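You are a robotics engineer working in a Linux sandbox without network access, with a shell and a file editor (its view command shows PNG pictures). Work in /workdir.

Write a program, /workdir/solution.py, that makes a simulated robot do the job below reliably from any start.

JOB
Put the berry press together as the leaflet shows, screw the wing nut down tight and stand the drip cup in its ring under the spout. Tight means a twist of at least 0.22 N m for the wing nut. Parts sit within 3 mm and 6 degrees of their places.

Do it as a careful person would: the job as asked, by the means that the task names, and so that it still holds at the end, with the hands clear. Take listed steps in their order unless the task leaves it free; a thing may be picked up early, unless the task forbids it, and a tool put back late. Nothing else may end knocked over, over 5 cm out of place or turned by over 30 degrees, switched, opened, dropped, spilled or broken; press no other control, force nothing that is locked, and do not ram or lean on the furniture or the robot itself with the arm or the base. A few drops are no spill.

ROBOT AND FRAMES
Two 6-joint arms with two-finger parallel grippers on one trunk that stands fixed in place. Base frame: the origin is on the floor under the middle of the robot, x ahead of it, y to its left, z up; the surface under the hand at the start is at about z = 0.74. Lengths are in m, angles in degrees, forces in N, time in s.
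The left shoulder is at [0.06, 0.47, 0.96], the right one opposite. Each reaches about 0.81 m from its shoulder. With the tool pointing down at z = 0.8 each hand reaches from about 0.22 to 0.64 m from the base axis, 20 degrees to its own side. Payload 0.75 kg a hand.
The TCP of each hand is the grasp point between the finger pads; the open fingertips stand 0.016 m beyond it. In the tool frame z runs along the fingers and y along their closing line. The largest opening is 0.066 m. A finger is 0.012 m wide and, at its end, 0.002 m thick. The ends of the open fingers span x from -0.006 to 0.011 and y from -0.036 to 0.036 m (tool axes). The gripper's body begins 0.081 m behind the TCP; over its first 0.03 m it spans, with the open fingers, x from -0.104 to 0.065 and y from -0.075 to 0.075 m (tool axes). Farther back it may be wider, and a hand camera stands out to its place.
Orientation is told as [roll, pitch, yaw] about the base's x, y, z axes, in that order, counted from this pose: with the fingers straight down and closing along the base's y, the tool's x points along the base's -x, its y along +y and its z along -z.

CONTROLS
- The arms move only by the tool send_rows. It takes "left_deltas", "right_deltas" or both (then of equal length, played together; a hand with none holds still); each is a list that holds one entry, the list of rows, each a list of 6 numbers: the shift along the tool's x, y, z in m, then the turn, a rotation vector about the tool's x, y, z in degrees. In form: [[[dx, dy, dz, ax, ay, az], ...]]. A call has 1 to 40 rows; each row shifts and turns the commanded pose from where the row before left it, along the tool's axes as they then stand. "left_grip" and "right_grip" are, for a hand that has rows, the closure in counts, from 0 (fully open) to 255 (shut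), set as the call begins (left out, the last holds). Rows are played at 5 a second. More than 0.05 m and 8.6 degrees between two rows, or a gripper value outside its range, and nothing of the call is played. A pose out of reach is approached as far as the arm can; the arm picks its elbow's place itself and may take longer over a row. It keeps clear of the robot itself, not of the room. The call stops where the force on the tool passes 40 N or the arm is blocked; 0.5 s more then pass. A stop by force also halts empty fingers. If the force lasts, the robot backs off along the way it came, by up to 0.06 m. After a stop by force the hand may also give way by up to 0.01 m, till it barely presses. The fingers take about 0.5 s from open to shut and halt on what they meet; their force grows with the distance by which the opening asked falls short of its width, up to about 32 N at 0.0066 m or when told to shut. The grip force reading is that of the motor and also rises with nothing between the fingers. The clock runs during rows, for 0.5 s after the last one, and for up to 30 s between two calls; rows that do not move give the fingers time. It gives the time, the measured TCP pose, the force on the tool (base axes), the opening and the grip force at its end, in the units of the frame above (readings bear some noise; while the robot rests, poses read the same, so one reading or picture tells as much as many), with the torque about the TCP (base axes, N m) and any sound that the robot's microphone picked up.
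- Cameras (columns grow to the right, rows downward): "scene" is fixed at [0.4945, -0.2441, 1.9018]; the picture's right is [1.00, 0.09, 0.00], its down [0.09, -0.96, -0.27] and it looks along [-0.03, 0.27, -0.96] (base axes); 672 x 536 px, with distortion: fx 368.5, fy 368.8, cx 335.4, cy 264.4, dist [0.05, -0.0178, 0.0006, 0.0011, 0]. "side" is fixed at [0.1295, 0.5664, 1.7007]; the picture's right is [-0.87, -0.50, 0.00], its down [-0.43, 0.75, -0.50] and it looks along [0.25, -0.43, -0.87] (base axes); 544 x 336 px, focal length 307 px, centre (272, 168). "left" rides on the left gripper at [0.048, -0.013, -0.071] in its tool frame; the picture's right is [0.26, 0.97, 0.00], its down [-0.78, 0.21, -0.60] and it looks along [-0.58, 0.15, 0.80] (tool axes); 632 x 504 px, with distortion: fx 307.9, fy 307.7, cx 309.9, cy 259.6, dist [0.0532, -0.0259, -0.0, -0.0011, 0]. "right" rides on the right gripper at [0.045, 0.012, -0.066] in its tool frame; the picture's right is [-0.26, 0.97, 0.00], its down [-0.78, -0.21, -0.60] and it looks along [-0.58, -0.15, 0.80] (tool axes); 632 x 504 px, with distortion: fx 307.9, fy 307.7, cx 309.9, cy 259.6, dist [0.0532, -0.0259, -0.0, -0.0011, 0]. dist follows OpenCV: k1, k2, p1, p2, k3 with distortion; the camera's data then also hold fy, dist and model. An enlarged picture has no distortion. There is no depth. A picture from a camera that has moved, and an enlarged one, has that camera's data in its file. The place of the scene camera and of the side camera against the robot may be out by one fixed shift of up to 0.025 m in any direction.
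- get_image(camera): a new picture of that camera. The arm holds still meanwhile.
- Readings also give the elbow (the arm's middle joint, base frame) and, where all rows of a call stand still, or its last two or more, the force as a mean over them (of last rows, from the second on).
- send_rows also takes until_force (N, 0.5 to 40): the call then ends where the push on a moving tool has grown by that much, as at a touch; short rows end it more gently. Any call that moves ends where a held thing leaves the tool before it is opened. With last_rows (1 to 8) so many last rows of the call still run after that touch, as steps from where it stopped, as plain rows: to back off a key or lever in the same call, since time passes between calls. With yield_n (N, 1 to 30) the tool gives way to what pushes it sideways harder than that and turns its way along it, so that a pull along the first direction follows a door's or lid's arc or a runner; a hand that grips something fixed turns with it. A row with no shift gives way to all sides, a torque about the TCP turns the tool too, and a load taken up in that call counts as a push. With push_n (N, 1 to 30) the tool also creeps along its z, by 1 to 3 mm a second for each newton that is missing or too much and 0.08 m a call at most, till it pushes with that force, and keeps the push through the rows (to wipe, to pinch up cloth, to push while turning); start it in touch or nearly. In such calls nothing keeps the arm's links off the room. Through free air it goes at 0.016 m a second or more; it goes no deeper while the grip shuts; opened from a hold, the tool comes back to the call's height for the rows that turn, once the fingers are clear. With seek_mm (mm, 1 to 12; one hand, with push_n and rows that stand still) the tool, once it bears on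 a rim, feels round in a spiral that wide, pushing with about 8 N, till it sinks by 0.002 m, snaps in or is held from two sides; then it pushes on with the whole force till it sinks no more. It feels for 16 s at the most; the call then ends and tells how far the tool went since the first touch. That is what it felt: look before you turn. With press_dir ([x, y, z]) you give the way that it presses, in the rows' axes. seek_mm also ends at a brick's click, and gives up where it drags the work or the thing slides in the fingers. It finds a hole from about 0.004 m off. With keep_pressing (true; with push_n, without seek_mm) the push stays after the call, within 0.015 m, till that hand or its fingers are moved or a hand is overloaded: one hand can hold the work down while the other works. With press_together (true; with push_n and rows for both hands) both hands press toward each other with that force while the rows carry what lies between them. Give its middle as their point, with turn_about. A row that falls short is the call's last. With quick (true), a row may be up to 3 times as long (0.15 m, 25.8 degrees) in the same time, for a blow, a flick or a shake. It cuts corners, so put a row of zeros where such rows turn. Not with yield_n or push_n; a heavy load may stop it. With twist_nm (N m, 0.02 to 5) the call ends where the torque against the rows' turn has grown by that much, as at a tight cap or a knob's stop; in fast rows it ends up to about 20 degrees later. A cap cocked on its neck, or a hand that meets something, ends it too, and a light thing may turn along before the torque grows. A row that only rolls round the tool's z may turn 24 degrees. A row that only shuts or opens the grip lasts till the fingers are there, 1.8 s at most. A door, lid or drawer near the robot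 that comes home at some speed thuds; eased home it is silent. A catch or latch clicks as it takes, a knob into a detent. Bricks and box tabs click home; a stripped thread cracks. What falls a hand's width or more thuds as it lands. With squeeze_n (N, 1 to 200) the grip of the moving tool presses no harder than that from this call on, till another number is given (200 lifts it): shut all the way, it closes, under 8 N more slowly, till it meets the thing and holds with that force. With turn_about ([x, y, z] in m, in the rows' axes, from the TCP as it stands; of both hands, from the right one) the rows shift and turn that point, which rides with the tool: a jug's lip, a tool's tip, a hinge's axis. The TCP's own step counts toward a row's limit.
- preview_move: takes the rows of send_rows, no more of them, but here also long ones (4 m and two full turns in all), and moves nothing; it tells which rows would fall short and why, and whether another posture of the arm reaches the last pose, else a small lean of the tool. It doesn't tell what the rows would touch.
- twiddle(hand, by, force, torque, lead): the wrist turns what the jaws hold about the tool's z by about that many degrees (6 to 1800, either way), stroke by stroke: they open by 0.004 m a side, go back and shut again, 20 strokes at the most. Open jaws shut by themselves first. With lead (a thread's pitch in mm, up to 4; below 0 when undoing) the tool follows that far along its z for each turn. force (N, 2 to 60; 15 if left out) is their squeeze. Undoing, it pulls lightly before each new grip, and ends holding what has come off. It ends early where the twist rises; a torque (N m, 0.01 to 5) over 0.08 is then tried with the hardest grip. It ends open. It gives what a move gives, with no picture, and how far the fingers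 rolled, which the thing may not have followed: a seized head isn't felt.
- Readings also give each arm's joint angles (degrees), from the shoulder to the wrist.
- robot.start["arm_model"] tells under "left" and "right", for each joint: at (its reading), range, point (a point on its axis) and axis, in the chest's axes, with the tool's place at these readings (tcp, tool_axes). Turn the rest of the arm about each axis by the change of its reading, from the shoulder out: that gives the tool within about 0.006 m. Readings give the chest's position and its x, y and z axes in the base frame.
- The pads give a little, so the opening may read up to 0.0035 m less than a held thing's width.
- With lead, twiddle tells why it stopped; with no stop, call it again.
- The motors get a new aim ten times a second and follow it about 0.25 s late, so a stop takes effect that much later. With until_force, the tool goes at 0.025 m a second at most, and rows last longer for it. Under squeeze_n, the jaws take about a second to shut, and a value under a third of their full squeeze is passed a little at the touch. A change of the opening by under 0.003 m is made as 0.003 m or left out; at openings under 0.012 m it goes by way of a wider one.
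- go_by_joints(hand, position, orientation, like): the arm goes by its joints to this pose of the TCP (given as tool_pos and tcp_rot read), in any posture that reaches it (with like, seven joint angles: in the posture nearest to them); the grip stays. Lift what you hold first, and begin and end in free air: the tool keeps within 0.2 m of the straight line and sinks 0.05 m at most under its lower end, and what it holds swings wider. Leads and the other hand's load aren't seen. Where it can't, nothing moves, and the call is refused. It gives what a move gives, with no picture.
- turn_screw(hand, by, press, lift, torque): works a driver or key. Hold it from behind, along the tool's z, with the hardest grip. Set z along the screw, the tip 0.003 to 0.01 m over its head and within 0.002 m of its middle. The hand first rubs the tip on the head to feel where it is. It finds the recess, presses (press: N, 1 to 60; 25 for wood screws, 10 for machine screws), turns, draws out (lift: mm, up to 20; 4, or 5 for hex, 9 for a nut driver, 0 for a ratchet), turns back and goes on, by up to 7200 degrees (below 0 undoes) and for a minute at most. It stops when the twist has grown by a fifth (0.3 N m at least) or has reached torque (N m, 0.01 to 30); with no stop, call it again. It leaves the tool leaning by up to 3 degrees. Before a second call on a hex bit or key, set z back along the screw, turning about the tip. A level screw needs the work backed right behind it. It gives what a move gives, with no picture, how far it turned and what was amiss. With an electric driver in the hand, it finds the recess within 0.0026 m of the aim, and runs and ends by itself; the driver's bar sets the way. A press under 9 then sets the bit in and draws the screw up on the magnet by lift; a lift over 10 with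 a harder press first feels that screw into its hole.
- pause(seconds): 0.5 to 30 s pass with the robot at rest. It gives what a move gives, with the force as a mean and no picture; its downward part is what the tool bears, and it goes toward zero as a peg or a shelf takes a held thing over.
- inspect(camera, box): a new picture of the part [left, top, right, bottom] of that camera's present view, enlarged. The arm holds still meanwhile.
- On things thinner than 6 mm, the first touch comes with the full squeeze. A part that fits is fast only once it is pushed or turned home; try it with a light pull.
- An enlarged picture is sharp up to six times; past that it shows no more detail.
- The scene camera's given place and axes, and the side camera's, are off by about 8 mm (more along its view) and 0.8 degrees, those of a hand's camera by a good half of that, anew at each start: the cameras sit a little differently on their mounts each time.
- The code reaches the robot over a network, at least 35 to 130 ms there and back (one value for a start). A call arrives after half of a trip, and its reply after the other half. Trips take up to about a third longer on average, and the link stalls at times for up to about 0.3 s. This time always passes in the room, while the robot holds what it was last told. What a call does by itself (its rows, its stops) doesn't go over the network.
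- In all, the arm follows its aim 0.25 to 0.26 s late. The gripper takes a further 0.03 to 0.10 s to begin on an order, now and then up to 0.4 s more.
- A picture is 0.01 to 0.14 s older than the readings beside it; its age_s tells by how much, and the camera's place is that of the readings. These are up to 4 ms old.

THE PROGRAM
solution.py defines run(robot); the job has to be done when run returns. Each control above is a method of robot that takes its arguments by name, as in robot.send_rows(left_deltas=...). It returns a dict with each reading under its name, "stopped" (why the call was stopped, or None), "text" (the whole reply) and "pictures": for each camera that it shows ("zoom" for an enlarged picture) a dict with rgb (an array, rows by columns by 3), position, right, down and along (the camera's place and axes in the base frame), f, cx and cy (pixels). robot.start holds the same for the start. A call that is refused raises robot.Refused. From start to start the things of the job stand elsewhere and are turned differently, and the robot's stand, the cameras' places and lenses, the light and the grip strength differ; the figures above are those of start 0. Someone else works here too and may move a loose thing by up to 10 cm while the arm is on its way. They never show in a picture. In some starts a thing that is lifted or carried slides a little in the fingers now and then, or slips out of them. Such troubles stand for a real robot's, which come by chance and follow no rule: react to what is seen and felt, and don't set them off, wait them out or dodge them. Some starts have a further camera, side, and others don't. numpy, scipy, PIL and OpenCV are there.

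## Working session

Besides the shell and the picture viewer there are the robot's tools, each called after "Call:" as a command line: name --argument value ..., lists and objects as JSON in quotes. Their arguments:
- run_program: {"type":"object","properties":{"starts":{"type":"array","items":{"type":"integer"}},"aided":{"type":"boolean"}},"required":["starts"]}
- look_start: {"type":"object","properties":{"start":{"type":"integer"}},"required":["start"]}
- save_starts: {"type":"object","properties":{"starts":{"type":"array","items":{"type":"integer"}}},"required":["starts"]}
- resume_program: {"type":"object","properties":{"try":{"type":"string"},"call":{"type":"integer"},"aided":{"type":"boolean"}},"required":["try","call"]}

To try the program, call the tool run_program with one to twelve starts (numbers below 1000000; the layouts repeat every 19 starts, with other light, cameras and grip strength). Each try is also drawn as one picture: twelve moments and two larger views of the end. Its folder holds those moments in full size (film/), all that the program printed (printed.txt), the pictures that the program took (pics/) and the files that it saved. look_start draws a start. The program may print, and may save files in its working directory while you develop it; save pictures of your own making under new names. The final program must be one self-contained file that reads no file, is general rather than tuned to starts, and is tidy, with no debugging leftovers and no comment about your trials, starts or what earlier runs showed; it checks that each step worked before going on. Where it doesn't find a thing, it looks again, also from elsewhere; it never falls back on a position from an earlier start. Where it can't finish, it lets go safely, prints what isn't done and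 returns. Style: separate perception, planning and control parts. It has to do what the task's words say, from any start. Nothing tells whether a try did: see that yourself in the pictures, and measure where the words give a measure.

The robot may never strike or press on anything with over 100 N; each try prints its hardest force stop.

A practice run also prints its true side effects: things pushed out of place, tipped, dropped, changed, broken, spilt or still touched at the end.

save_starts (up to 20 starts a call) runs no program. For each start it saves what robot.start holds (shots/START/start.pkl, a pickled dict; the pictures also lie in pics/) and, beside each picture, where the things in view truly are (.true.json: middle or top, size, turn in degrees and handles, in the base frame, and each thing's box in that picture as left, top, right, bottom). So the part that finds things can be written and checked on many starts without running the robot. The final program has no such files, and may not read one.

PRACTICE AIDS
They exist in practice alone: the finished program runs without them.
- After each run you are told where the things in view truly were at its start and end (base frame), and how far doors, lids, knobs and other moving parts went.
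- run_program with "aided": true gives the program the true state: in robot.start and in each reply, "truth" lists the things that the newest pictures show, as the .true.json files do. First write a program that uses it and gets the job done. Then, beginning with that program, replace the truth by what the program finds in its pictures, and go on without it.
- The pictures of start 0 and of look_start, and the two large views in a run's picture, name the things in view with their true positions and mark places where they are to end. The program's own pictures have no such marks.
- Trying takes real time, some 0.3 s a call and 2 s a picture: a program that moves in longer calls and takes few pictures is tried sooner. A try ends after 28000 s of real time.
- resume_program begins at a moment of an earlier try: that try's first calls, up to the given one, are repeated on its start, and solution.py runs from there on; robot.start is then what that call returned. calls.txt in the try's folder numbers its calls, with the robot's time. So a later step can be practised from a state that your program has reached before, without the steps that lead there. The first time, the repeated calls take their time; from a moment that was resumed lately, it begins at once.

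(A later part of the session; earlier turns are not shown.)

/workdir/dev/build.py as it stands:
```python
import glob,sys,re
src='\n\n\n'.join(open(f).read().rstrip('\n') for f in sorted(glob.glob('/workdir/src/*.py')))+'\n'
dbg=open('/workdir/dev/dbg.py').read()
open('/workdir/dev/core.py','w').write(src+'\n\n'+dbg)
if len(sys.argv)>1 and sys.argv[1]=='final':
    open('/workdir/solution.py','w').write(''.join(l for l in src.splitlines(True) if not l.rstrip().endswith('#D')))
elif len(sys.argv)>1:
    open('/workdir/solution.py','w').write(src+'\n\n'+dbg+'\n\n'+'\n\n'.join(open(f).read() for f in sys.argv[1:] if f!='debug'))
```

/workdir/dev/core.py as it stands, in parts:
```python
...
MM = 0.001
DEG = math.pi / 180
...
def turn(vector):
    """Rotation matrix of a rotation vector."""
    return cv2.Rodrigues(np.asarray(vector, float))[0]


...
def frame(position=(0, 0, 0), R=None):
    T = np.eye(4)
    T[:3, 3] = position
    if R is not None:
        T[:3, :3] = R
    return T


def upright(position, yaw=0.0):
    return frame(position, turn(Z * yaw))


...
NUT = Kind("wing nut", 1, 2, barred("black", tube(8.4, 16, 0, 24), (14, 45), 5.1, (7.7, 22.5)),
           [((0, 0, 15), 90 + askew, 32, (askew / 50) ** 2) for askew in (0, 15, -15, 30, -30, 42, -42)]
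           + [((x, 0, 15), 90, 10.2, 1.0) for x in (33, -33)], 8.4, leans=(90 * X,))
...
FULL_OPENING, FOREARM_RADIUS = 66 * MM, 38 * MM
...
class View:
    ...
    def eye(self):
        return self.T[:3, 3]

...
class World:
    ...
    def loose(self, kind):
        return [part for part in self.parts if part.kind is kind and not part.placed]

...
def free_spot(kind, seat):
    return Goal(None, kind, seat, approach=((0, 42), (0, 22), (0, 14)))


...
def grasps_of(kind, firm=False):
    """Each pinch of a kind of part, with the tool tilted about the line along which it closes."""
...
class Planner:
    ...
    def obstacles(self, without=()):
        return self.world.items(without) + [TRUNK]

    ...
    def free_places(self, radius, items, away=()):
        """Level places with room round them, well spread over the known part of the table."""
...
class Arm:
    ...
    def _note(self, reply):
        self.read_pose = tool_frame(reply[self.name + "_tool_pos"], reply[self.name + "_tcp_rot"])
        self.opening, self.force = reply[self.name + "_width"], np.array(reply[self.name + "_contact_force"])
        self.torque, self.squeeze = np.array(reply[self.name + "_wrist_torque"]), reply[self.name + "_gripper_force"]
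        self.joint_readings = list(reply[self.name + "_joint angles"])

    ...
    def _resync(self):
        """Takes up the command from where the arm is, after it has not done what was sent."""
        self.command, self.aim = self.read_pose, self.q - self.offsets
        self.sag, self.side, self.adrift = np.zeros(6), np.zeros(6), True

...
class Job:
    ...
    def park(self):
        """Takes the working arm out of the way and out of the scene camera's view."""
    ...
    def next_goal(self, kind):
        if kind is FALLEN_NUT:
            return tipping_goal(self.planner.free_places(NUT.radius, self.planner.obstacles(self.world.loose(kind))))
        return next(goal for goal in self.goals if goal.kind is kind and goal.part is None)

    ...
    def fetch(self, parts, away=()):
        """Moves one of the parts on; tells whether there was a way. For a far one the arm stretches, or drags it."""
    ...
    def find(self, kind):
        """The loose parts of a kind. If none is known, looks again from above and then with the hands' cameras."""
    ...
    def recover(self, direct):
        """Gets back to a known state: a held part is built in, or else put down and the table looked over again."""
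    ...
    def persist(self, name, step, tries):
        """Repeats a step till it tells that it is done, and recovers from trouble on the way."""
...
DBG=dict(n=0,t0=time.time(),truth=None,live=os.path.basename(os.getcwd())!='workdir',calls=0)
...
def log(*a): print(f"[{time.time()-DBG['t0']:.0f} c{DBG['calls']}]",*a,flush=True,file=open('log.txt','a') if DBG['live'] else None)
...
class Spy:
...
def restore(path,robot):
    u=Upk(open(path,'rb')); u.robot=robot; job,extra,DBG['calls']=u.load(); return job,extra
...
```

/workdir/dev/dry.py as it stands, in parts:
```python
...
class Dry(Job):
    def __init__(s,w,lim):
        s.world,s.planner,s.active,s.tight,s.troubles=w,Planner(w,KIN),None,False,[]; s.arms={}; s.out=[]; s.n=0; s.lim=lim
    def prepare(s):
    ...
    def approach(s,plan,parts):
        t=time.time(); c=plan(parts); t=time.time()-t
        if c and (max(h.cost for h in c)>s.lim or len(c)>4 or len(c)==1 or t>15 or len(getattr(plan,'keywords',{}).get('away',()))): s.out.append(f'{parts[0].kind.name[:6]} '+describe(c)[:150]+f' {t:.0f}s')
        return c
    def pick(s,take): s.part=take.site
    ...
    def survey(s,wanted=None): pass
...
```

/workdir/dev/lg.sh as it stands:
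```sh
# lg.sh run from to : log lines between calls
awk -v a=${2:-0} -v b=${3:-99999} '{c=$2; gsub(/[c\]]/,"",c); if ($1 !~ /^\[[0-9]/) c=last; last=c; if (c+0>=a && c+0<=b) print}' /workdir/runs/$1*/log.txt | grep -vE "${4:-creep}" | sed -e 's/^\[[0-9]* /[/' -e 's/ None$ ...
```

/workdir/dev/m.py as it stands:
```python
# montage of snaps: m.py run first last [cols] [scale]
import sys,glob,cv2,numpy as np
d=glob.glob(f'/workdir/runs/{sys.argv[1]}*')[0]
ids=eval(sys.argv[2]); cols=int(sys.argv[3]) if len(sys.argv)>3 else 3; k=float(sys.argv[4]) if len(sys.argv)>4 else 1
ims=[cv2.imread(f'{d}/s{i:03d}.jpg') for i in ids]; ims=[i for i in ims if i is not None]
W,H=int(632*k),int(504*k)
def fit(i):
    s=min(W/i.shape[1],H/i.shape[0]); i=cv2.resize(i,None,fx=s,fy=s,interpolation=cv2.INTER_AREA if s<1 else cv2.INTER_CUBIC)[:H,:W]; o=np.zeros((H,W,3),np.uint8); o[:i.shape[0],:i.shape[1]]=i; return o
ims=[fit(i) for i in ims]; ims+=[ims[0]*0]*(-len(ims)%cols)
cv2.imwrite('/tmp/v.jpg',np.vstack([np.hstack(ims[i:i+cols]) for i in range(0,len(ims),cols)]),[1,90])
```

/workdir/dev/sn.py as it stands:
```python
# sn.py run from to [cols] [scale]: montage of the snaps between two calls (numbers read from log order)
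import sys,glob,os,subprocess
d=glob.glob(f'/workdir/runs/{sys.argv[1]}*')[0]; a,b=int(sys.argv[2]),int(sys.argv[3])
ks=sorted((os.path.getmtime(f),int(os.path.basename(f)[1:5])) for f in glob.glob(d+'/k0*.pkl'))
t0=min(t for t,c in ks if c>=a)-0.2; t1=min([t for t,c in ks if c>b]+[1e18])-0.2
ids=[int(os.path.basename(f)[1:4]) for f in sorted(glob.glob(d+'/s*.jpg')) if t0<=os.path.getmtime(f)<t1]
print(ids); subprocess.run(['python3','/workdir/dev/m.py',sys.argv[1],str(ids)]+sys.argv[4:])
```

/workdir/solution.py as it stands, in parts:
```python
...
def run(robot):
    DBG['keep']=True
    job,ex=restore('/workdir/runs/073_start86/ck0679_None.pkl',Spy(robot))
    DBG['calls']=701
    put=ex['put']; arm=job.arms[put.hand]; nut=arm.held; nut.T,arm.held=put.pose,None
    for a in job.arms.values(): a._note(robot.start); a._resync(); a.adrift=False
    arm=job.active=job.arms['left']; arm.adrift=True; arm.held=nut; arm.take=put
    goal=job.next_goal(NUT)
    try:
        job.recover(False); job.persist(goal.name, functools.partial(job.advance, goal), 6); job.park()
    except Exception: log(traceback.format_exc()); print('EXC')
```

```bash
cd /workdir; cat /tmp/p1 | awk '{printf "%s; ", $0}' | cut -c1-2500; echo; grep -c ok /tmp/p2; grep -v " ok " /tmp/p2 | cut -c1-200; bash dev/lg.sh 074_start86 701 800 'offsets|left_|right_|chest|draw|wring|####' | cut -c1-170 | head -60; head -5 runs/073_start86/calls.txt; sed -n 1,3p runs/074_start86/calls.txt;  wc -l runs/073_start86/calls.txt; python3 dev/sn.py 074_start86 690 800 4 0.6
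```

```text
0 wing nut ok 1 [50.0, -38.0] 0s; 0 drip cup ok 1 [37.0, -54.0] 0s; 0 press plate ok 2 [36.0, -41.0] 1s; 1 wing nut ok 1 [72.0, -25.0] 0s; 1 drip cup ok 1 [56.0, -34.0] 0s; 1 press plate ok 2 [49.0, -58.0] 1s; 2 wing nut ok 1 [61.0, -9.0] 0s; 2 drip cup ok 1 [58.0, -25.0] 0s; 2 press plate ok 2 [30.0, -26.0] 1s; 3 wing nut ok 1 [48.0, -11.0] 0s; 3 drip cup ok 1 [46.0, -46.0] 0s; 3 press plate ok 2 [31.0, -45.0] 1s; 4 wing nut ok 1 [62.0, -36.0] 0s; 4 drip cup NO WAY 1 [59.0, -1.0] 0s; 4 press plate NO WAY 1 [30.0, -31.0] 177s; 5 wing nut ok 1 [41.0, -33.0] 0s; 5 drip cup NO WAY 1 [65.0, 9.0] 1s; 5 press plate ok 2 [36.0, -8.0] 0s; 6 wing nut ok 1 [61.0, -11.0] 0s; 6 drip cup ok 1 [66.0, -29.0] 0s; 

0
Traceback (most recent call last):
  File "/workdir/dev/dry.py", line 53, in <module>
    try: j.assemble()
         ~~~~~~~~~~^^
  File "/workdir/dev/core.py", line 3030, in assemble
    self.persist(goal.name, functools.partial(self.advance, goal), 20)
    ~~~~~~~~~~~~^^^^^^^^^^^^^^^^^^^^^^^^^^^^^^^^^^^^^^^^^^^^^^^^^^^^^^
  File "/workdir/dev/core.py", line 3013, in persist
    if step():
       ~~~~^^
  File "/workdir/dev/core.py", line 2968, in advance
    parts = self.find(goal.kind)
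  File "/workdir/dev/core.py", line 2940, in find
    if kind is NUT and kind in self.fallen:
                               ^^^^^^^^^^^
AttributeError: 'Dry' object has no attribute 'fallen'
[c702] held 0.08 0.12 [-0.7, 0.3, 2.7]mm [-1.0, -0.2, -0.5]deg [0.38, 0.32, 0.57]
[c704]   miss left [-3.5, -10.1, -21.0] [-0.6, -1.7, -1.3, 4.4, 0.9, -2.2] [0.0, 0.0, 0.0, 0.0, 0.0, 0.0] [19.0, 31.0, 83.0, -3.0, 61.0, 87.0]
[c707] held 0.05 0.07 [-2.9, 0.4, 0.6]mm [-0.3, -0.0, -1.2]deg [0.4, 0.91, 0.73]
[c707] slip [0.0, 0.0, 0.0]mm [0.0, 0.0, 0.0]deg
[c710] held 0.04 0.06 [1.8, 0.8, 3.1]mm [-1.5, 0.4, 0.8]deg [0.6, 1.06, 0.95]
[c711]    lower [10.2, -0.7] -1.1
[c712]    lower [6.4, -1.1] -1.7
[c713]    lower [2.6, 1.2] 2.4
[c714]    lower [-1.2, 1.8] 4.5
[c715]    lower [-5.0, 2.5] 5.6
[c716]    lower [-8.8, 5.3] 8.2
[c716] down [3.0, -7.2, -3.5]mm [-0.7, -0.5, 0.3]deg
[c717] release [1.1, -5.5, -2.6]mm [-0.7, 0.0, -0.0]deg [74.5, 0.3, 9.9]
[c720]   miss left [-22.3, 23.7, -6.3] [-9.9, 1.2, -2.4, 4.9, 0.8, -3.4] [0.0, -1.4, -0.9, 3.5, 1.0, -2.3] [43.0, -23.0, 78.0, -5.0, 94.0, 14.0]
[c721]   miss left [-18.0, 15.1, 0.1] [-15.5, 0.6, -0.6, 10.9, -0.8, -6.7] [-3.5, -0.5, -2.5, 3.5, 1.5, -3.5] [51.0, -31.0, 76.0, -11.0, 101.0, 7.0]
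[c722] anchor [9.4, -23.0, 11.7]mm [3.7, 1.5, 0.1]deg [3.3, 2.0, -5.9]mm [-0.8, 0.9, 0.0]deg
[c739] follow 0.77 [0.0, -0.1, 0.0]mm [0.0, 0.0, -0.0]deg
[c739] recall 16 []
[c739] survey [] 16
[c739] ===== at[52,63]:l 0.0 w32z15 t5 o54 > wing :l 0.2 w32z15 t5 o47
[c740]   miss left [7.4, -15.0, 8.8] [3.5, -0.0, 1.5, -3.7, -1.5, 3.2] [-3.5, -0.5, -2.5, 3.5, 1.5, -3.5] [15.0, 25.0, 74.0, 8.0, 78.0, 55.0]
[c742] see wing nut 0.79 0.94 [-2.7, 1.7, 1.2]mm [-0.1, 0.2, -0.1]deg
[c742] chain at[52,63]:l 0.0 w32z15 t5 o54 > wing :l 0.2 w32z15 t5 o47
[c745] see wing nut 0.75 0.91 [0.5, 0.3, -0.3]mm [0.1, -0.3, -0.0]deg
[c748] at part [0.7, -0.6, 1.5] [-0.09, 0.23, 0.07] [-2.3, -1.8, 2.7]
[c750] closed [31.6, 32.0] [0.13, -0.2, -0.02] [-8.4, -2.7, 3.4] 21.1
[c755] held 0.64 0.65 [0.9, 0.6, -0.8]mm [-1.6, 1.8, -0.6]deg [0.12, 0.11, 0.17]
[c755] press 0.75 0.3 [0.4, 0.2, 0.7]mm [-0.2, 0.0, 0.2]deg [0.17, 0.11, 0.27]
[c755] slip [-1.2, -0.3, -3.5]mm [-1.7, -1.6, -0.4]deg
[c758] held 0.62 0.65 [-0.1, -0.0, 0.1]mm [0.1, -0.3, 0.1]deg [0.13, 0.12, 0.17]
[c758] press 0.78 0.27 [0.1, -0.2, 0.8]mm [-0.3, 0.2, 0.3]deg [0.17, 0.1, 0.26]
[c761] try 0 [-0.9, -0.3, 8.7]mm [0.1, 0.3, 0.1]deg
[c762]    lower [5.4, 1.0] -1.8
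[c763]    lower [1.4, 1.4] 0.1
[c764]    lower [-2.6, 3.7] 6.8
[c764] in 0 [-0.5, 0.3, 1.1]mm [-0.0, -0.0, -0.1]deg
[c765]    lower [-3.0, 4.0] -0.7
[c765] down [-0.5, 0.3, 1.0]mm [-0.0, -0.0, -0.1]deg
[c766] release [-0.5, -0.6, 1.8]mm [0.2, -0.2, 0.2]deg [-1.8, -0.4, 4.6]
[c769] press 0.73 0.34 [0.5, 0.0, 1.0]mm [-0.3, 0.1, 0.3]deg [0.18, 0.12, 0.29]
[c769] seated 0.62 0.62 0.86 [0.4, -0.2, 0.6]mm [-0.3, -0.9, -0.8]deg
1 4.6 s send_rows
2 6.6 s send_rows
3 12.6 s send_rows
4 14.6 s send_rows
5 14.6 s get_image
1 4.6 s send_rows
2 6.6 s send_rows
3 12.6 s send_rows
1601 runs/073_start86/calls.txt
[1, 2, 3, 4, 5, 6, 7, 8]
```

View /tmp/v.jpg

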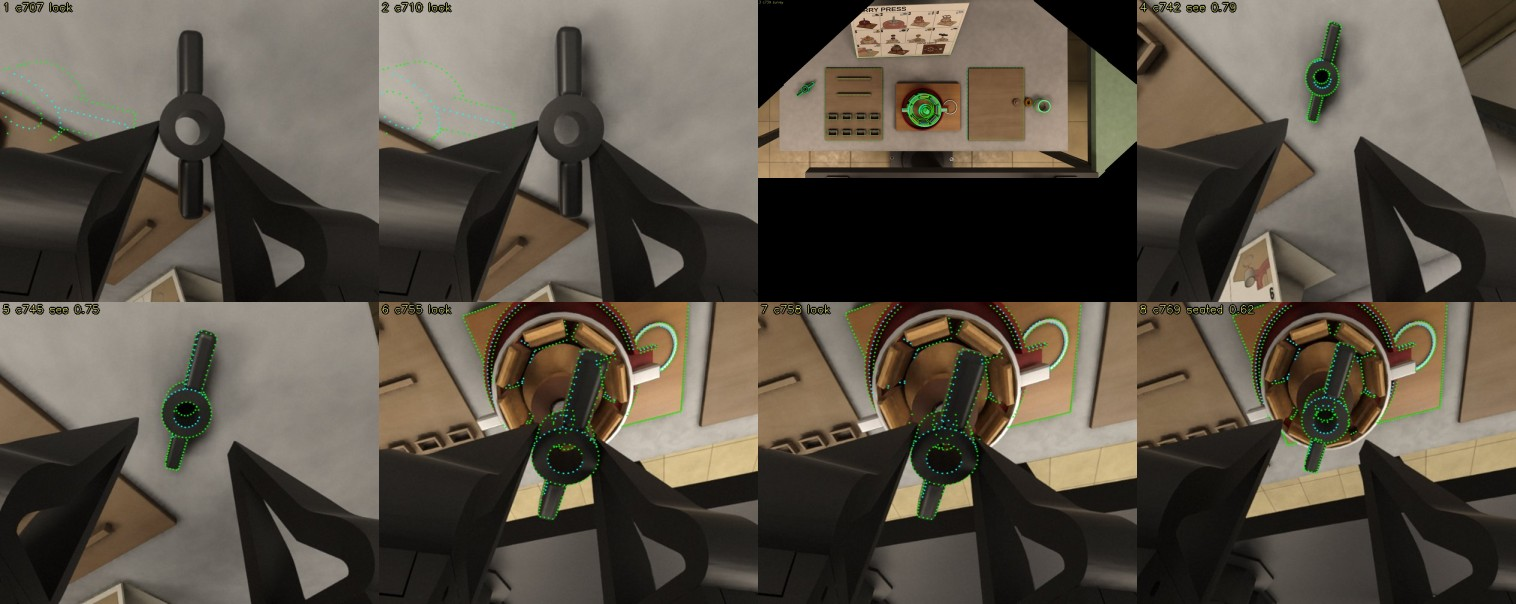

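```bash
cd /workdir; export OMP_NUM_THREADS=1; pkill -f dry_side; sed -i 's/s.arms={}; s.out=\[\]/s.arms={}; s.fallen=set(); s.out=[]/' dev/dry.py
cat > dev/e_side.py <<'EOF'
import traceback
def run(robot):
    DBG['keep']=True
    job,ex=restore('/workdir/runs/073_start86/ck0679_None.pkl',Spy(robot))
    DBG['calls']=701
    put=ex['put']; arm=job.arms[put.hand]; nut=arm.held; nut.T,arm.held=put.pose,None
    for a in job.arms.values(): a._note(robot.start); a._resync(); a.adrift=False
    arm=job.active=job.arms['left']; arm.adrift=True; arm.held=nut; arm.take=put
    G=grasps_of(NUT); tools=[T for T,w in zip(G.tools,G.widths) if w>.02]
    arm.grasp=min(((np.linalg.norm((nut.T@t@T-arm.pose)[:3,:3]),T) for t in NUT.turns for T in tools),key=lambda p:p[0])[1]
    goal=job.next_goal(NUT)
    try:
        job.recover(False)
        for trial in range(2):
            nut=job.world.loose(NUT)[0]
            R=turn(X*28*DEG)@turn(Y*90*DEG); c=NUT.shape.corners@R.T; L=frame(-c[c[:,2].argmin()],R)
            g=free_spot(NUT,np.eye(4)); g.depth=3*MM
            g.turns=np.array([upright(p,y*DEG)@L@t for p in job.planner.free_places(NUT.radius,job.planner.obstacles([nut])) for y in range(0,360,20) for t in NUT.turns])
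            chain=job.approach(functools.partial(job.planner.plan,g),[nut]); job.pick(chain[0]); chain[1].opening=FULL_OPENING; job.put(chain[1],g)
            job.world.parts.remove(nut); job.fallen.add(NUT); job.survey(); log('LAID')
            def step():
                parts=job.find(NUT)
                if parts[0].kind is NUT: return True
                log('fetch',job.fetch(parts))
            job.persist('nut',step,6)
        job.park()
    except Exception: log(traceback.format_exc()); print('EXC')
EOF
python3 dev/build.py dev/e_side.py; (timeout 560 python3 dev/dry.py "range(0,19)" 4.5 > /tmp/p2 2>&1 &) 
```

```text
(no output)
```

Call:
resume_program --try "073_start86" --call 701

```text
start 86: the program ran to its end; ended at 1889 s after 343 calls; force stops 0; side effects: none; picture: runs/075_start86/film.png
truly, at the start (base frame, m): sieve disc middle [0.348, -0.162, 0.759], turned -90.0 degrees; basket stave middle [0.365, 0.586, 0.747], turned -109.0 degrees; basket stave middle [0.501, 0.243, 0.759], turned -90.0 degrees; basket stave middle [0.365, 0.4, 0.787], turned -1.0 degrees; basket stave middle [0.281, 0.581, 0.779], turned -170.0 degrees; basket stave middle [0.356, 0.45, 0.787], turned -179.0 degrees; basket stave middle [0.435, 0.531, 0.787], turned -29.0 degrees; basket stave middle [0.366, 0.293, 0.787], turned -142.0 degrees; basket stave middle [0.658, 0.304, 0.771], turned 174.0 degrees; steel hoop middle [0.528, 0.412, 0.765], turned -90.0 degrees; press plate middle [0.348, -0.285, 0.778], turned -90.0 degrees; spacer block middle [0.675, -0.144, 0.745], turned 108.0 degrees; spacer block middle [0.458, -0.232, 0.753], turned -90.0 degrees; thrust washer middle [0.458, -0.31, 0.76], turned -90.0 degrees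; drip cup middle [0.443, -0.421, 0.757], turned 138.0 degrees; wing nut middle [0.545, -0.401, 0.752], turned -141.0 degrees
truly, at the end (base frame, m): basket stave middle [0.383, 0.12, 0.853], turned 0.0 degrees; basket stave middle [0.438, 0.065, 0.853], turned 90.0 degrees; basket stave middle [0.493, 0.12, 0.853], turned -180.0 degrees; basket stave middle [0.399, 0.081, 0.853], turned -135.0 degrees; basket stave middle [0.399, 0.159, 0.853], turned -44.0 degrees; basket stave middle [0.477, 0.081, 0.853], turned 135.0 degrees; basket stave middle [0.477, 0.158, 0.853], turned 45.0 degrees; basket stave middle [0.438, 0.175, 0.853], turned 90.0 degrees; steel hoop middle [0.438, 0.119, 0.881], turned 91.0 degrees; press plate middle [0.439, 0.119, 0.866], turned 109.0 degrees; spacer block middle [0.439, 0.12, 0.912], turned -175.0 degrees; spacer block middle [0.438, 0.119, 0.901], turned 44.0 degrees; thrust washer middle [0.458, -0.365, 0.748], turned 60.0 degrees; drip cup middle [0.443, -0.421, 0.757], turned 138.0 degrees; wing nut middle [0.332, -0.24, 0.764], turned -73.0 degrees
nut: the left hand cannot get a view
nut: the wing nut is not where it was
nut: the left hand cannot get a view
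nut: the left hand cannot get a view
EXC
```

```bash
cd /workdir; grep -c ok /tmp/p2; cat /tmp/p2 | cut -c1-150 | head -30;  bash dev/lg.sh 075_start86 701 1100 'offsets|left_|right_|chest|draw|wring|####|lower|miss|follow|anchor|at part' | cut -c1-150 | head -70; python3 dev/sn.py 075_start86 690 1100 6 0.4
```

```text
19
0 ok 11s moves 17
1 ok 5s moves 16
2 ok 16s moves 17
3 ok 22s moves 17
4 ok 23s moves 16 
   spacer DRAG o66 at[61,3]:l 3.2 r4 t-38 by[31.0, 74.0] 12s
5 ok 16s moves 21 
   drip c at[63,7]:l 1.6 w54z24 t-35 o66 > spot[27,14]:l 0.8 w54z24 t-35 o66 > spot[27,14]:l 0.3 w54z24 t-5 o66 > drip :l 0.3 w54z24 t-5 o66 1s
6 ok 6s moves 16
7 ok 25s moves 19
8 ok 5s moves 16
9 ok 8s moves 17
10 ok 13s moves 18
11 ok 9s moves 19
12 ok 8s moves 16
13 ok 7s moves 16
14 ok 10s moves 16 
   spacer DRAG o66 at[62,1]:r 2.8 r4 t-50 by[-0.0, -80.0] 6s
15 ok 8s moves 17
16 ok 11s moves 19 
   spacer at[64,6]:l 1.9 w50z10 t-45 o66 > spot[37,7]:l 1.3 w50z10 t-45 o65 > spot[37,7]:l 0.3 w50z9 t10 o65 > lower:l 0.2 w50z9 t10 o65 2s
17 ok 9s moves 18
18 ok 4s moves 17 
   wing n at[76,-33]:r 2.0 w32z15 t-45 o54 > spot[54,-35]:r 1.5 w32z15 t-45 o47 > spot[54,-35]:r 0.4 w32z15 t25 o47 > wing :r 0.5 w32z15 t25 o47 1s
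[c702] held 0.78 0.76 [6.7, 1.0, 3.6]mm [-3.0, 1.0, 0.6]deg [0.1, 0.1, 0.18]
[c707] held 0.62 0.64 [0.1, -0.3, -0.4]mm [0.8, -0.3, 0.4]deg [0.09, 0.1, 0.21]
[c707] slip [-0.1, 0.1, -0.4]mm [0.9, 0.1, -0.1]deg
[c710] held 0.62 0.64 [-0.0, 0.2, 0.2]mm [-0.4, 0.0, -0.2]deg [0.1, 0.11, 0.22]
[c716] down [-2.8, -3.3, -3.2]mm [-0.0, 0.6, 0.5]deg
[c717] release [-2.9, -3.3, -2.9]mm [-0.3, 0.7, 0.0]deg [3.1, -1.3, 8.3]
[c740] recall 15 ['wing nut']
[c740] survey [] 16
[c740] ===== at[32,60]:l 0.6 w32z15 t45 o54 > spot[0,0]:l 1.3 w32z15 t-46 o47
[c743] see wing nut 0.55 0.92 [-0.1, -0.2, 0.7]mm [-0.3, -0.2, 1.8]deg
[c743] chain at[32,60]:l 0.6 w32z15 t45 o54 > spot[0,0]:l 1.3 w32z15 t-46 o47
[c746] see wing nut 0.55 0.92 [0.5, -0.0, 0.2]mm [-0.0, 0.0, 0.1]deg
[c751] closed [30.6, 32.0] [-0.13, 0.03, 0.1] [1.9, 1.8, 3.4] 21.1
[c756] held 0.62 0.67 [-0.3, -0.8, -0.1]mm [1.5, -0.5, 1.8]deg [0.17, 0.15, 0.12]
[c756] slip [-0.2, 0.3, -0.4]mm [2.4, -0.2, 0.2]deg
[c759] held 0.74 0.72 [0.2, 0.1, -0.6]mm [-0.6, -0.0, -0.4]deg [0.14, 0.14, 0.11]
[c764] down [2.4, -0.1, 2.8]mm [0.4, 0.6, -0.2]deg
[c765] release [3.8, -1.3, 1.4]mm [-0.0, 0.2, -0.0]deg [-5.3, 1.9, 9.3]
[c786] recall 15 ['wing nut']
[c786] survey [] 15
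[c786] LAID
[c803] recall 15 ['wing nut']
[c803] survey [] 16
[c807] ways [0.47, 0.49, 0.58, 0.76]
[c811] ways [0.45, 0.44, 0.57, 0.8]
[c815] ways [0.49, 0.49, 0.59, 0.85]
[c815] ===== at[37,59]:l 1.1 w24z12 t-34 o46 > spot[0,0]:l 0.7 w24z12 t48 o66
[c818] see fallen wing nut 0.66 0.76 [-1.8, 1.2, 2.6]mm [1.4, -6.6, 1.9]deg
[c818] chain at[37,59]:l 1.3 w24z12 t-35 o46 > spot[0,0]:l 0.8 w24z12 t53 o66
[c821] see fallen wing nut 0.71 0.82 [-0.6, 0.5, -1.3]mm [-4.2, -7.9, 0.5]deg
[c826] closed [23.8, 24.0] [-0.07, 0.0, -0.08] [-1.6, -0.8, 3.2] 20.5
[c831] held 0.69 0.71 [-0.3, -0.2, 1.4]mm [0.7, -8.0, -0.5]deg [0.17, 0.06, 0.18]
[c831] slip [2.2, 0.4, -0.0]mm [0.9, 0.1, -7.7]deg
[c831] anew spot[0,0]:l 2.2 w24z12 t60 o66 up
[c836] held 0.66 0.7 [-1.3, 0.1, 1.0]mm [-0.4, -3.4, -0.1]deg [0.11, 0.17, 0.17]
[c836] slip [-1.1, 0.1, 0.1]mm [-0.2, -0.3, -3.4]deg
[c839] held 0.67 0.7 [0.2, -0.1, -0.4]mm [-0.0, 0.6, -0.3]deg [0.12, 0.16, 0.16]
[c843] down [-6.4, -2.2, -7.4]mm [0.8, 0.5, -0.6]deg
[c844] release [-6.7, 0.1, -5.5]mm [0.5, 0.2, -0.0]deg [4.7, 3.1, 11.9]
[c846] fetch True
[c867] recall 15 ['wing nut']
[c867] survey [] 16
[c871] ways [0.64, 0.59, 0.7, 0.89]
[c875] ways [0.5, 0.51, 0.74, 0.86]
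[c880] ways [0.62, 0.54, 0.7, 0.91]
[c880] ===== at[42,-15]:r 0.6 w24z12 t-31 o46 > spot[0,0]:r 1.0 w24z12 t57 o66
[c883] see fallen wing nut 0.78 0.78 [0.8, -3.8, 6.5]mm [-10.5, -0.1, -1.3]deg
[c883] chain at[42,-16]:r 0.6 w24z12 t-31 o46 > spot[0,0]:r 0.7 w24z12 t48 o66
[c886] see fallen wing nut 0.76 0.76 [0.3, 1.9, -2.0]mm [-0.2, -0.0, -0.8]deg
[c891] closed [24.1, 24.0] [-0.01, 0.16, 0.17] [-0.6, -1.2, 2.5] 21.3
[c896] held 0.72 0.77 [-2.4, 0.1, 4.9]mm [-1.2, -2.7, 0.6]deg [0.09, 0.11, 0.18]
[c896] slip [3.6, 2.4, 0.2]mm [1.3, -0.4, 2.4]deg
[c896] anew spot[0,0]:r 0.8 w24z12 t51 o66
[c899] held 0.78 0.82 [-0.0, -0.1, 0.3]mm [-0.3, -0.0, 0.3]deg [0.1, 0.12, 0.17]
[c899] slip [0.2, 0.1, 0.2]mm [0.4, 0.0, 0.0]deg
[c902] held 0.6 0.68 [-0.1, 0.0, 0.1]mm [0.0, -0.2, -0.4]deg [0.12, 0.12, 0.19]
[c906] down [3.6, 2.0, 0.7]mm [-0.3, 0.2, -0.2]deg
[c907] release [3.7, 2.1, 0.9]mm [-0.3, 0.1, -0.2]deg [-0.7, 6.3, 12.2]
[c909] fetch True
[c928] recall 15 ['wing nut']
[c928] survey [('wing n', 0.54)] 16
[c928] TROUBLE nut the left hand cannot get a view
[c945] recall 15 ['wing nut']
[c945] survey [] 15
[c962] recall 15 ['wing nut']
[c962] survey [('wing n', 0.52)] 16
[c966] ways [0.34, 0.35, 0.46, 0.49]
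[c971] ways [0.19, 0.2, 0.27, 0.33]
[c974] ways [0.39, 0.43, 0.42, 0.39]
[c974] TROUBLE nut the wing nut is not where it was
[1, 2, 3, 4, 5, 6, 7, 8, 9, 10, 11, 12, 13, 14, 15, 16, 17, 18, 19, 20, 21, 22, 23, 24, 25, 26, 27, 28, 29, 30, 31, 32, 33, 34, 35, 36]
```

View /tmp/v.jpg

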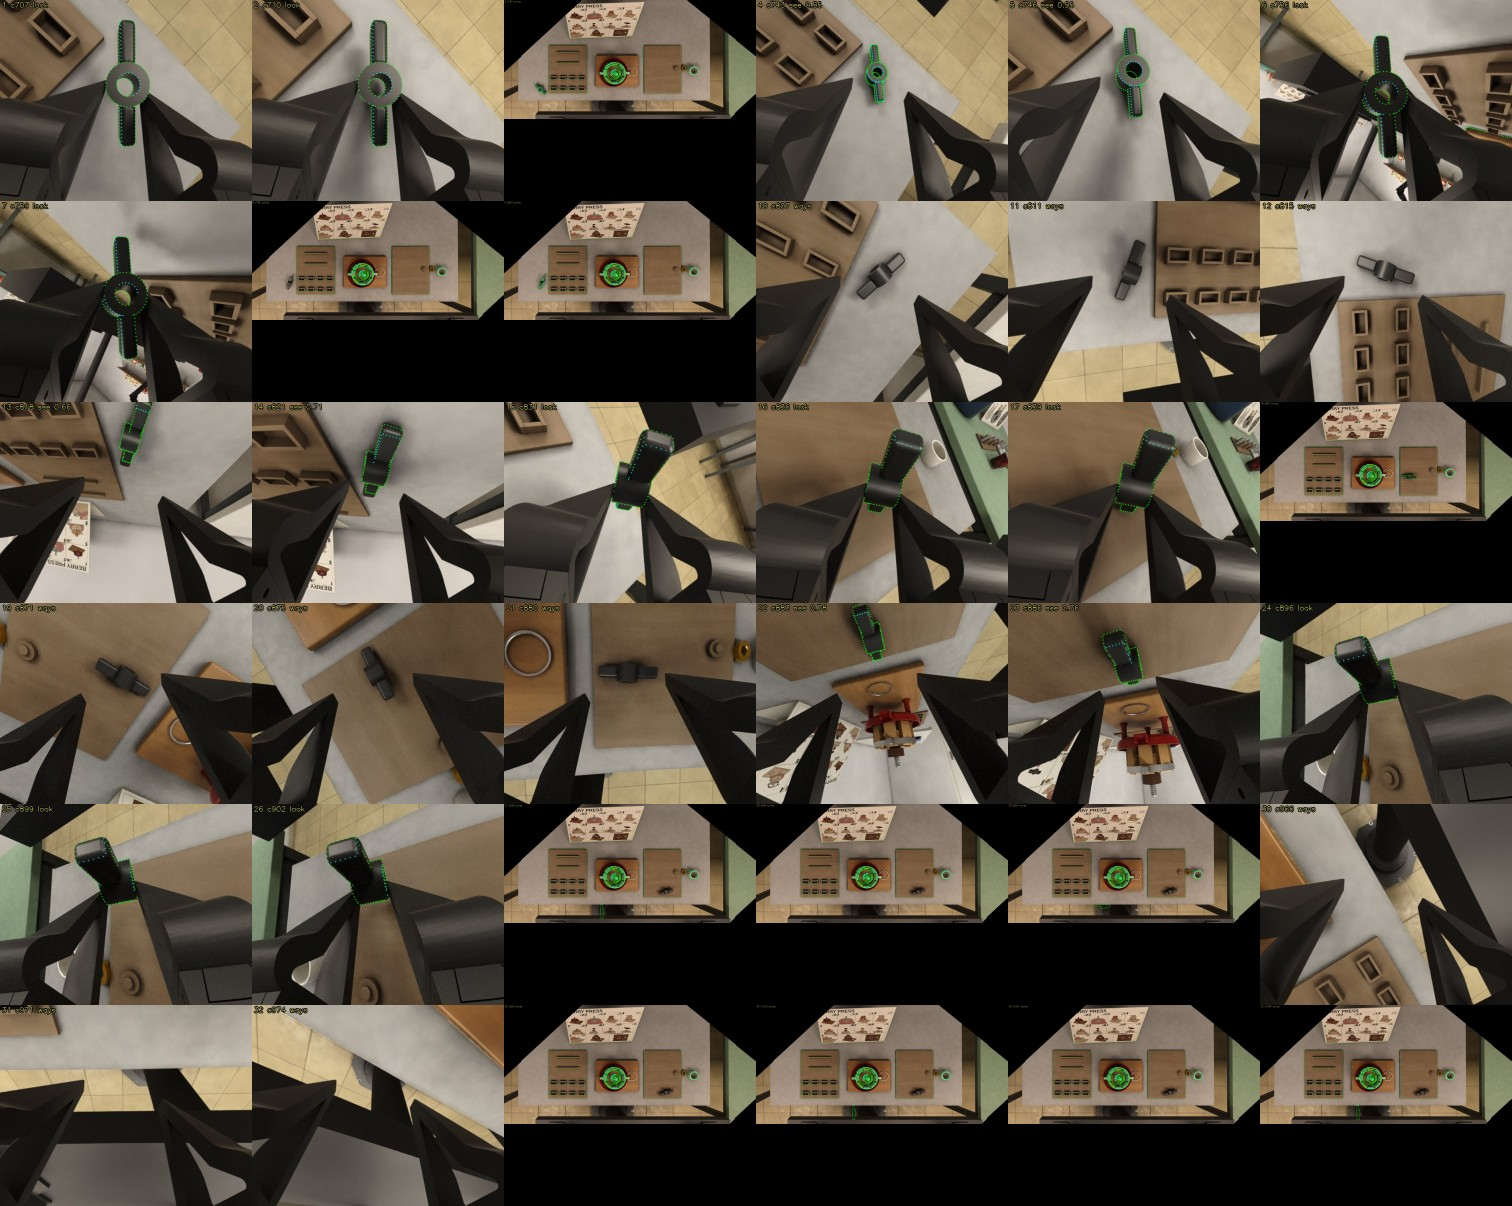

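```bash
cd /workdir && ls src && wc -l src/* && grep -n "lying" src/* | head -60
```

```text
00_head.py
10_geometry.py
15_kinematics.py
20_models.py
30_vision.py
32_mosaic.py
35_calibration.py
36_world.py
37_detect.py
38_eyes.py
40_goals.py
42_planner.py
50_arm.py
60_job.py
    35 src/00_head.py
   263 src/10_geometry.py
    78 src/15_kinematics.py
   155 src/20_models.py
   373 src/30_vision.py
    28 src/32_mosaic.py
    46 src/35_calibration.py
   143 src/36_world.py
   149 src/37_detect.py
   239 src/38_eyes.py
    85 src/40_goals.py
   588 src/42_planner.py
   233 src/50_arm.py
   637 src/60_job.py
  3052 total
src/37_detect.py:60:    lying = T[2, 2] < 0.9
src/37_detect.py:63:        slope = 7 * DEG if lying else 1 * DEG + 0.3 * angle_between(start[:3, 2], Z)
src/37_detect.py:64:        cov = spread_about(start, start[:3, 3] if lying else apply(start, kind.shape.middle),
src/37_detect.py:104:def detect(view, world, kind, lying=False, least=0.5):
src/37_detect.py:116:                              for T in rough_poses(view, kind, place, cell, lying, worth, fresh)]
src/37_detect.py:128:def rough_poses(view, kind, place, cell, lying, worth, fresh):
src/37_detect.py:137:    for postures in kind.postures if lying else kind.postures[:1]:
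src/37_detect.py:149:    detect(view, world, STAVE, lying=True, least=0.6)
src/38_eyes.py:53:                detect(look, self.world, wanted, lying=True, least=least)
src/38_eyes.py:67:                detect(look, self.world, kind, lying=True, least=0.6)
src/42_planner.py:432:    def free_spots(self, kind, items, lying, away=()):
src/42_planner.py:433:        """Goals for setting a part down for a while: upright, and for a stave also lying if asked."""
src/42_planner.py:436:        if lying and kind is STAVE:
```

```bash
cd /workdir && grep -n "def tipping_goal" -A45 src/*.py | cut -d- -f3- | head -120; grep -n "def tell_way_up" -A60 src/60* | cut -d- -f2- | head -120
```

```text
src/40_goals.py:56:def tipping_goal(places):
    """A goal for the fallen nut: at any of the places, so far round on a wing's tip that it tips upright."""
    R = turn(Y * 110 * DEG)
    corners = FALLEN_NUT.shape.corners @ R.T
    leaning = frame(np.array([-NUT.radius, 0, 0]) - corners[corners[:, 2].argmin()] * [1, 0, 1], R)
    goal = free_spot(FALLEN_NUT, np.eye(4))
    poses = np.array([upright(place, yaw * DEG) @ leaning for place in places for yaw in range(0, 360, 20)])
    goal.turns, goal.depth = (poses.reshape(-1, 1, 4, 4) @ NUT.turns).reshape(-1, 4, 4), 3 * MM
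    return goal


def leaflet_goals(press):
    """The steps of the leaflet, in order. The goals within one step may be met in any order."""
    def on_spindle(name, kind, height):
        return Goal(name, kind, press @ upright((0, 0, height)), SPINDLE_TOP - height)

    pockets = [press @ upright((0, 0, 0), k * math.pi / 4) @ upright((POCKET_RADIUS, 0, DISH_FLOOR)) for k in range(8)]
    hub = DISH_FLOOR + SIEVE.height
    stack = hub + PLATE.height + SPACER.height * np.arange(3)
    return [[on_spindle("sieve disc", SIEVE, DISH_FLOOR)],
            [Goal(f"stave {k + 1}", STAVE, seat, POCKET_TOP - DISH_FLOOR, ((10, 22), (0, 19), (0, 11)))
             for k, seat in enumerate(pockets)],
            [Goal("hoop", HOOP, press @ upright((0, 0, DISH_FLOOR + SHOULDER)), STAVE.height - SHOULDER,
                  ((0, 69), (0, 19), (0, 11)))],
            [on_spindle("press plate", PLATE, hub)],
            [on_spindle("lower spacer block", SPACER, stack[0])],
            [on_spindle("upper spacer block", SPACER, stack[1])],
            [on_spindle("thrust washer", WASHER, stack[2])],
            [on_spindle("wing nut", NUT, THREAD_START)],
            [Goal("drip cup", CUP, press @ upright((RING_X, 0, RING_FLOOR)), 5 * MM, ((22, 25), (22, 7), (0, 7)))]]
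503:    def tell_way_up(self, nut):
        """Looks from three sides at a nut that has fallen; returns it as it lies."""
        arm = min(self.arms.values(), key=lambda arm: np.linalg.norm(arm.kin.shoulder - nut.middle))
        ways, visited, merits = self.world.ways_up(nut), [], []
        self.world.parts.remove(nut)
        for _ in range(3):
            visited.append(self.planner.new_vantage(arm, nut.middle, 0.2, visited))
            self.travel(arm, visited[-1])
            arm.set_opening(FULL_OPENING)
            view = self.eyes.hand_view(arm)
            merits.append([self.eyes.see_item(arm, view, way).merit for way in ways])
            log("ways", r1(merits[-1], 1, 2))  #D
            snap("ways", view, [])  #D
        if np.max(merits) < 0.55:
            self.world.letdowns.append(nut)
            raise Trouble("the wing nut is not where it was")
        nut = ways[np.sum(merits, axis=0).argmax()]
        self.world.parts.append(nut)
        self.fallen.discard(nut.kind)
        return nut

    def advance(self, goal):
        """Makes one move toward a goal; tells whether it is met. A part that cannot be got may be a false sighting."""
        if goal.part is None:
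            parts = self.find(goal.kind)
            if not (self.fetch(parts) or self.make_room(parts, goal)):
                self.world.letdowns += parts
                raise Missing(f"no {goal.kind.name} can be brought to its place")
        return goal.part is not None

    def look_ahead(self):
        """Gets a part out from behind the press while it can be reached; tells whether no more is to be done."""
        return not any(self.fetch([part], [self.world.press[:3, 3]]) for part in self.planner.shadowed(self.goals))

    def recover(self, direct):
        """Gets back to a known state: a held part is built in, or else put down and the table looked over again."""
        arm = self.active
        if arm is not None and arm.has_part():
            if arm.held.kind is HOOP and np.linalg.norm((arm.pose - self.world.press)[:2, 3]) < 0.2:
                self.hoist(arm)
            self.eyes.see_held(arm, self.eyes.hand_view(arm))
            goal = self.next_goal(arm.held.kind)
            direct = direct and goal is next(other for other in self.goals if other.part is None)
            put = None if goal.kind is HOOP else self.planner.plan_held(arm, goal, direct)
            if put is None:
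                self.lay_back(arm)
            else:
                self.put(put, goal)
            if goal.part is not None:
                return
        if self.world is not None:
            self.survey()

    def survey(self, wanted=None):
        """Clears the view and looks the table over again."""
        self.park()
        before = self.world.press
        self.eyes.survey(wanted)
        for goal in self.goals:
            goal.seat = self.world.press @ inverse(before) @ goal.seat
```

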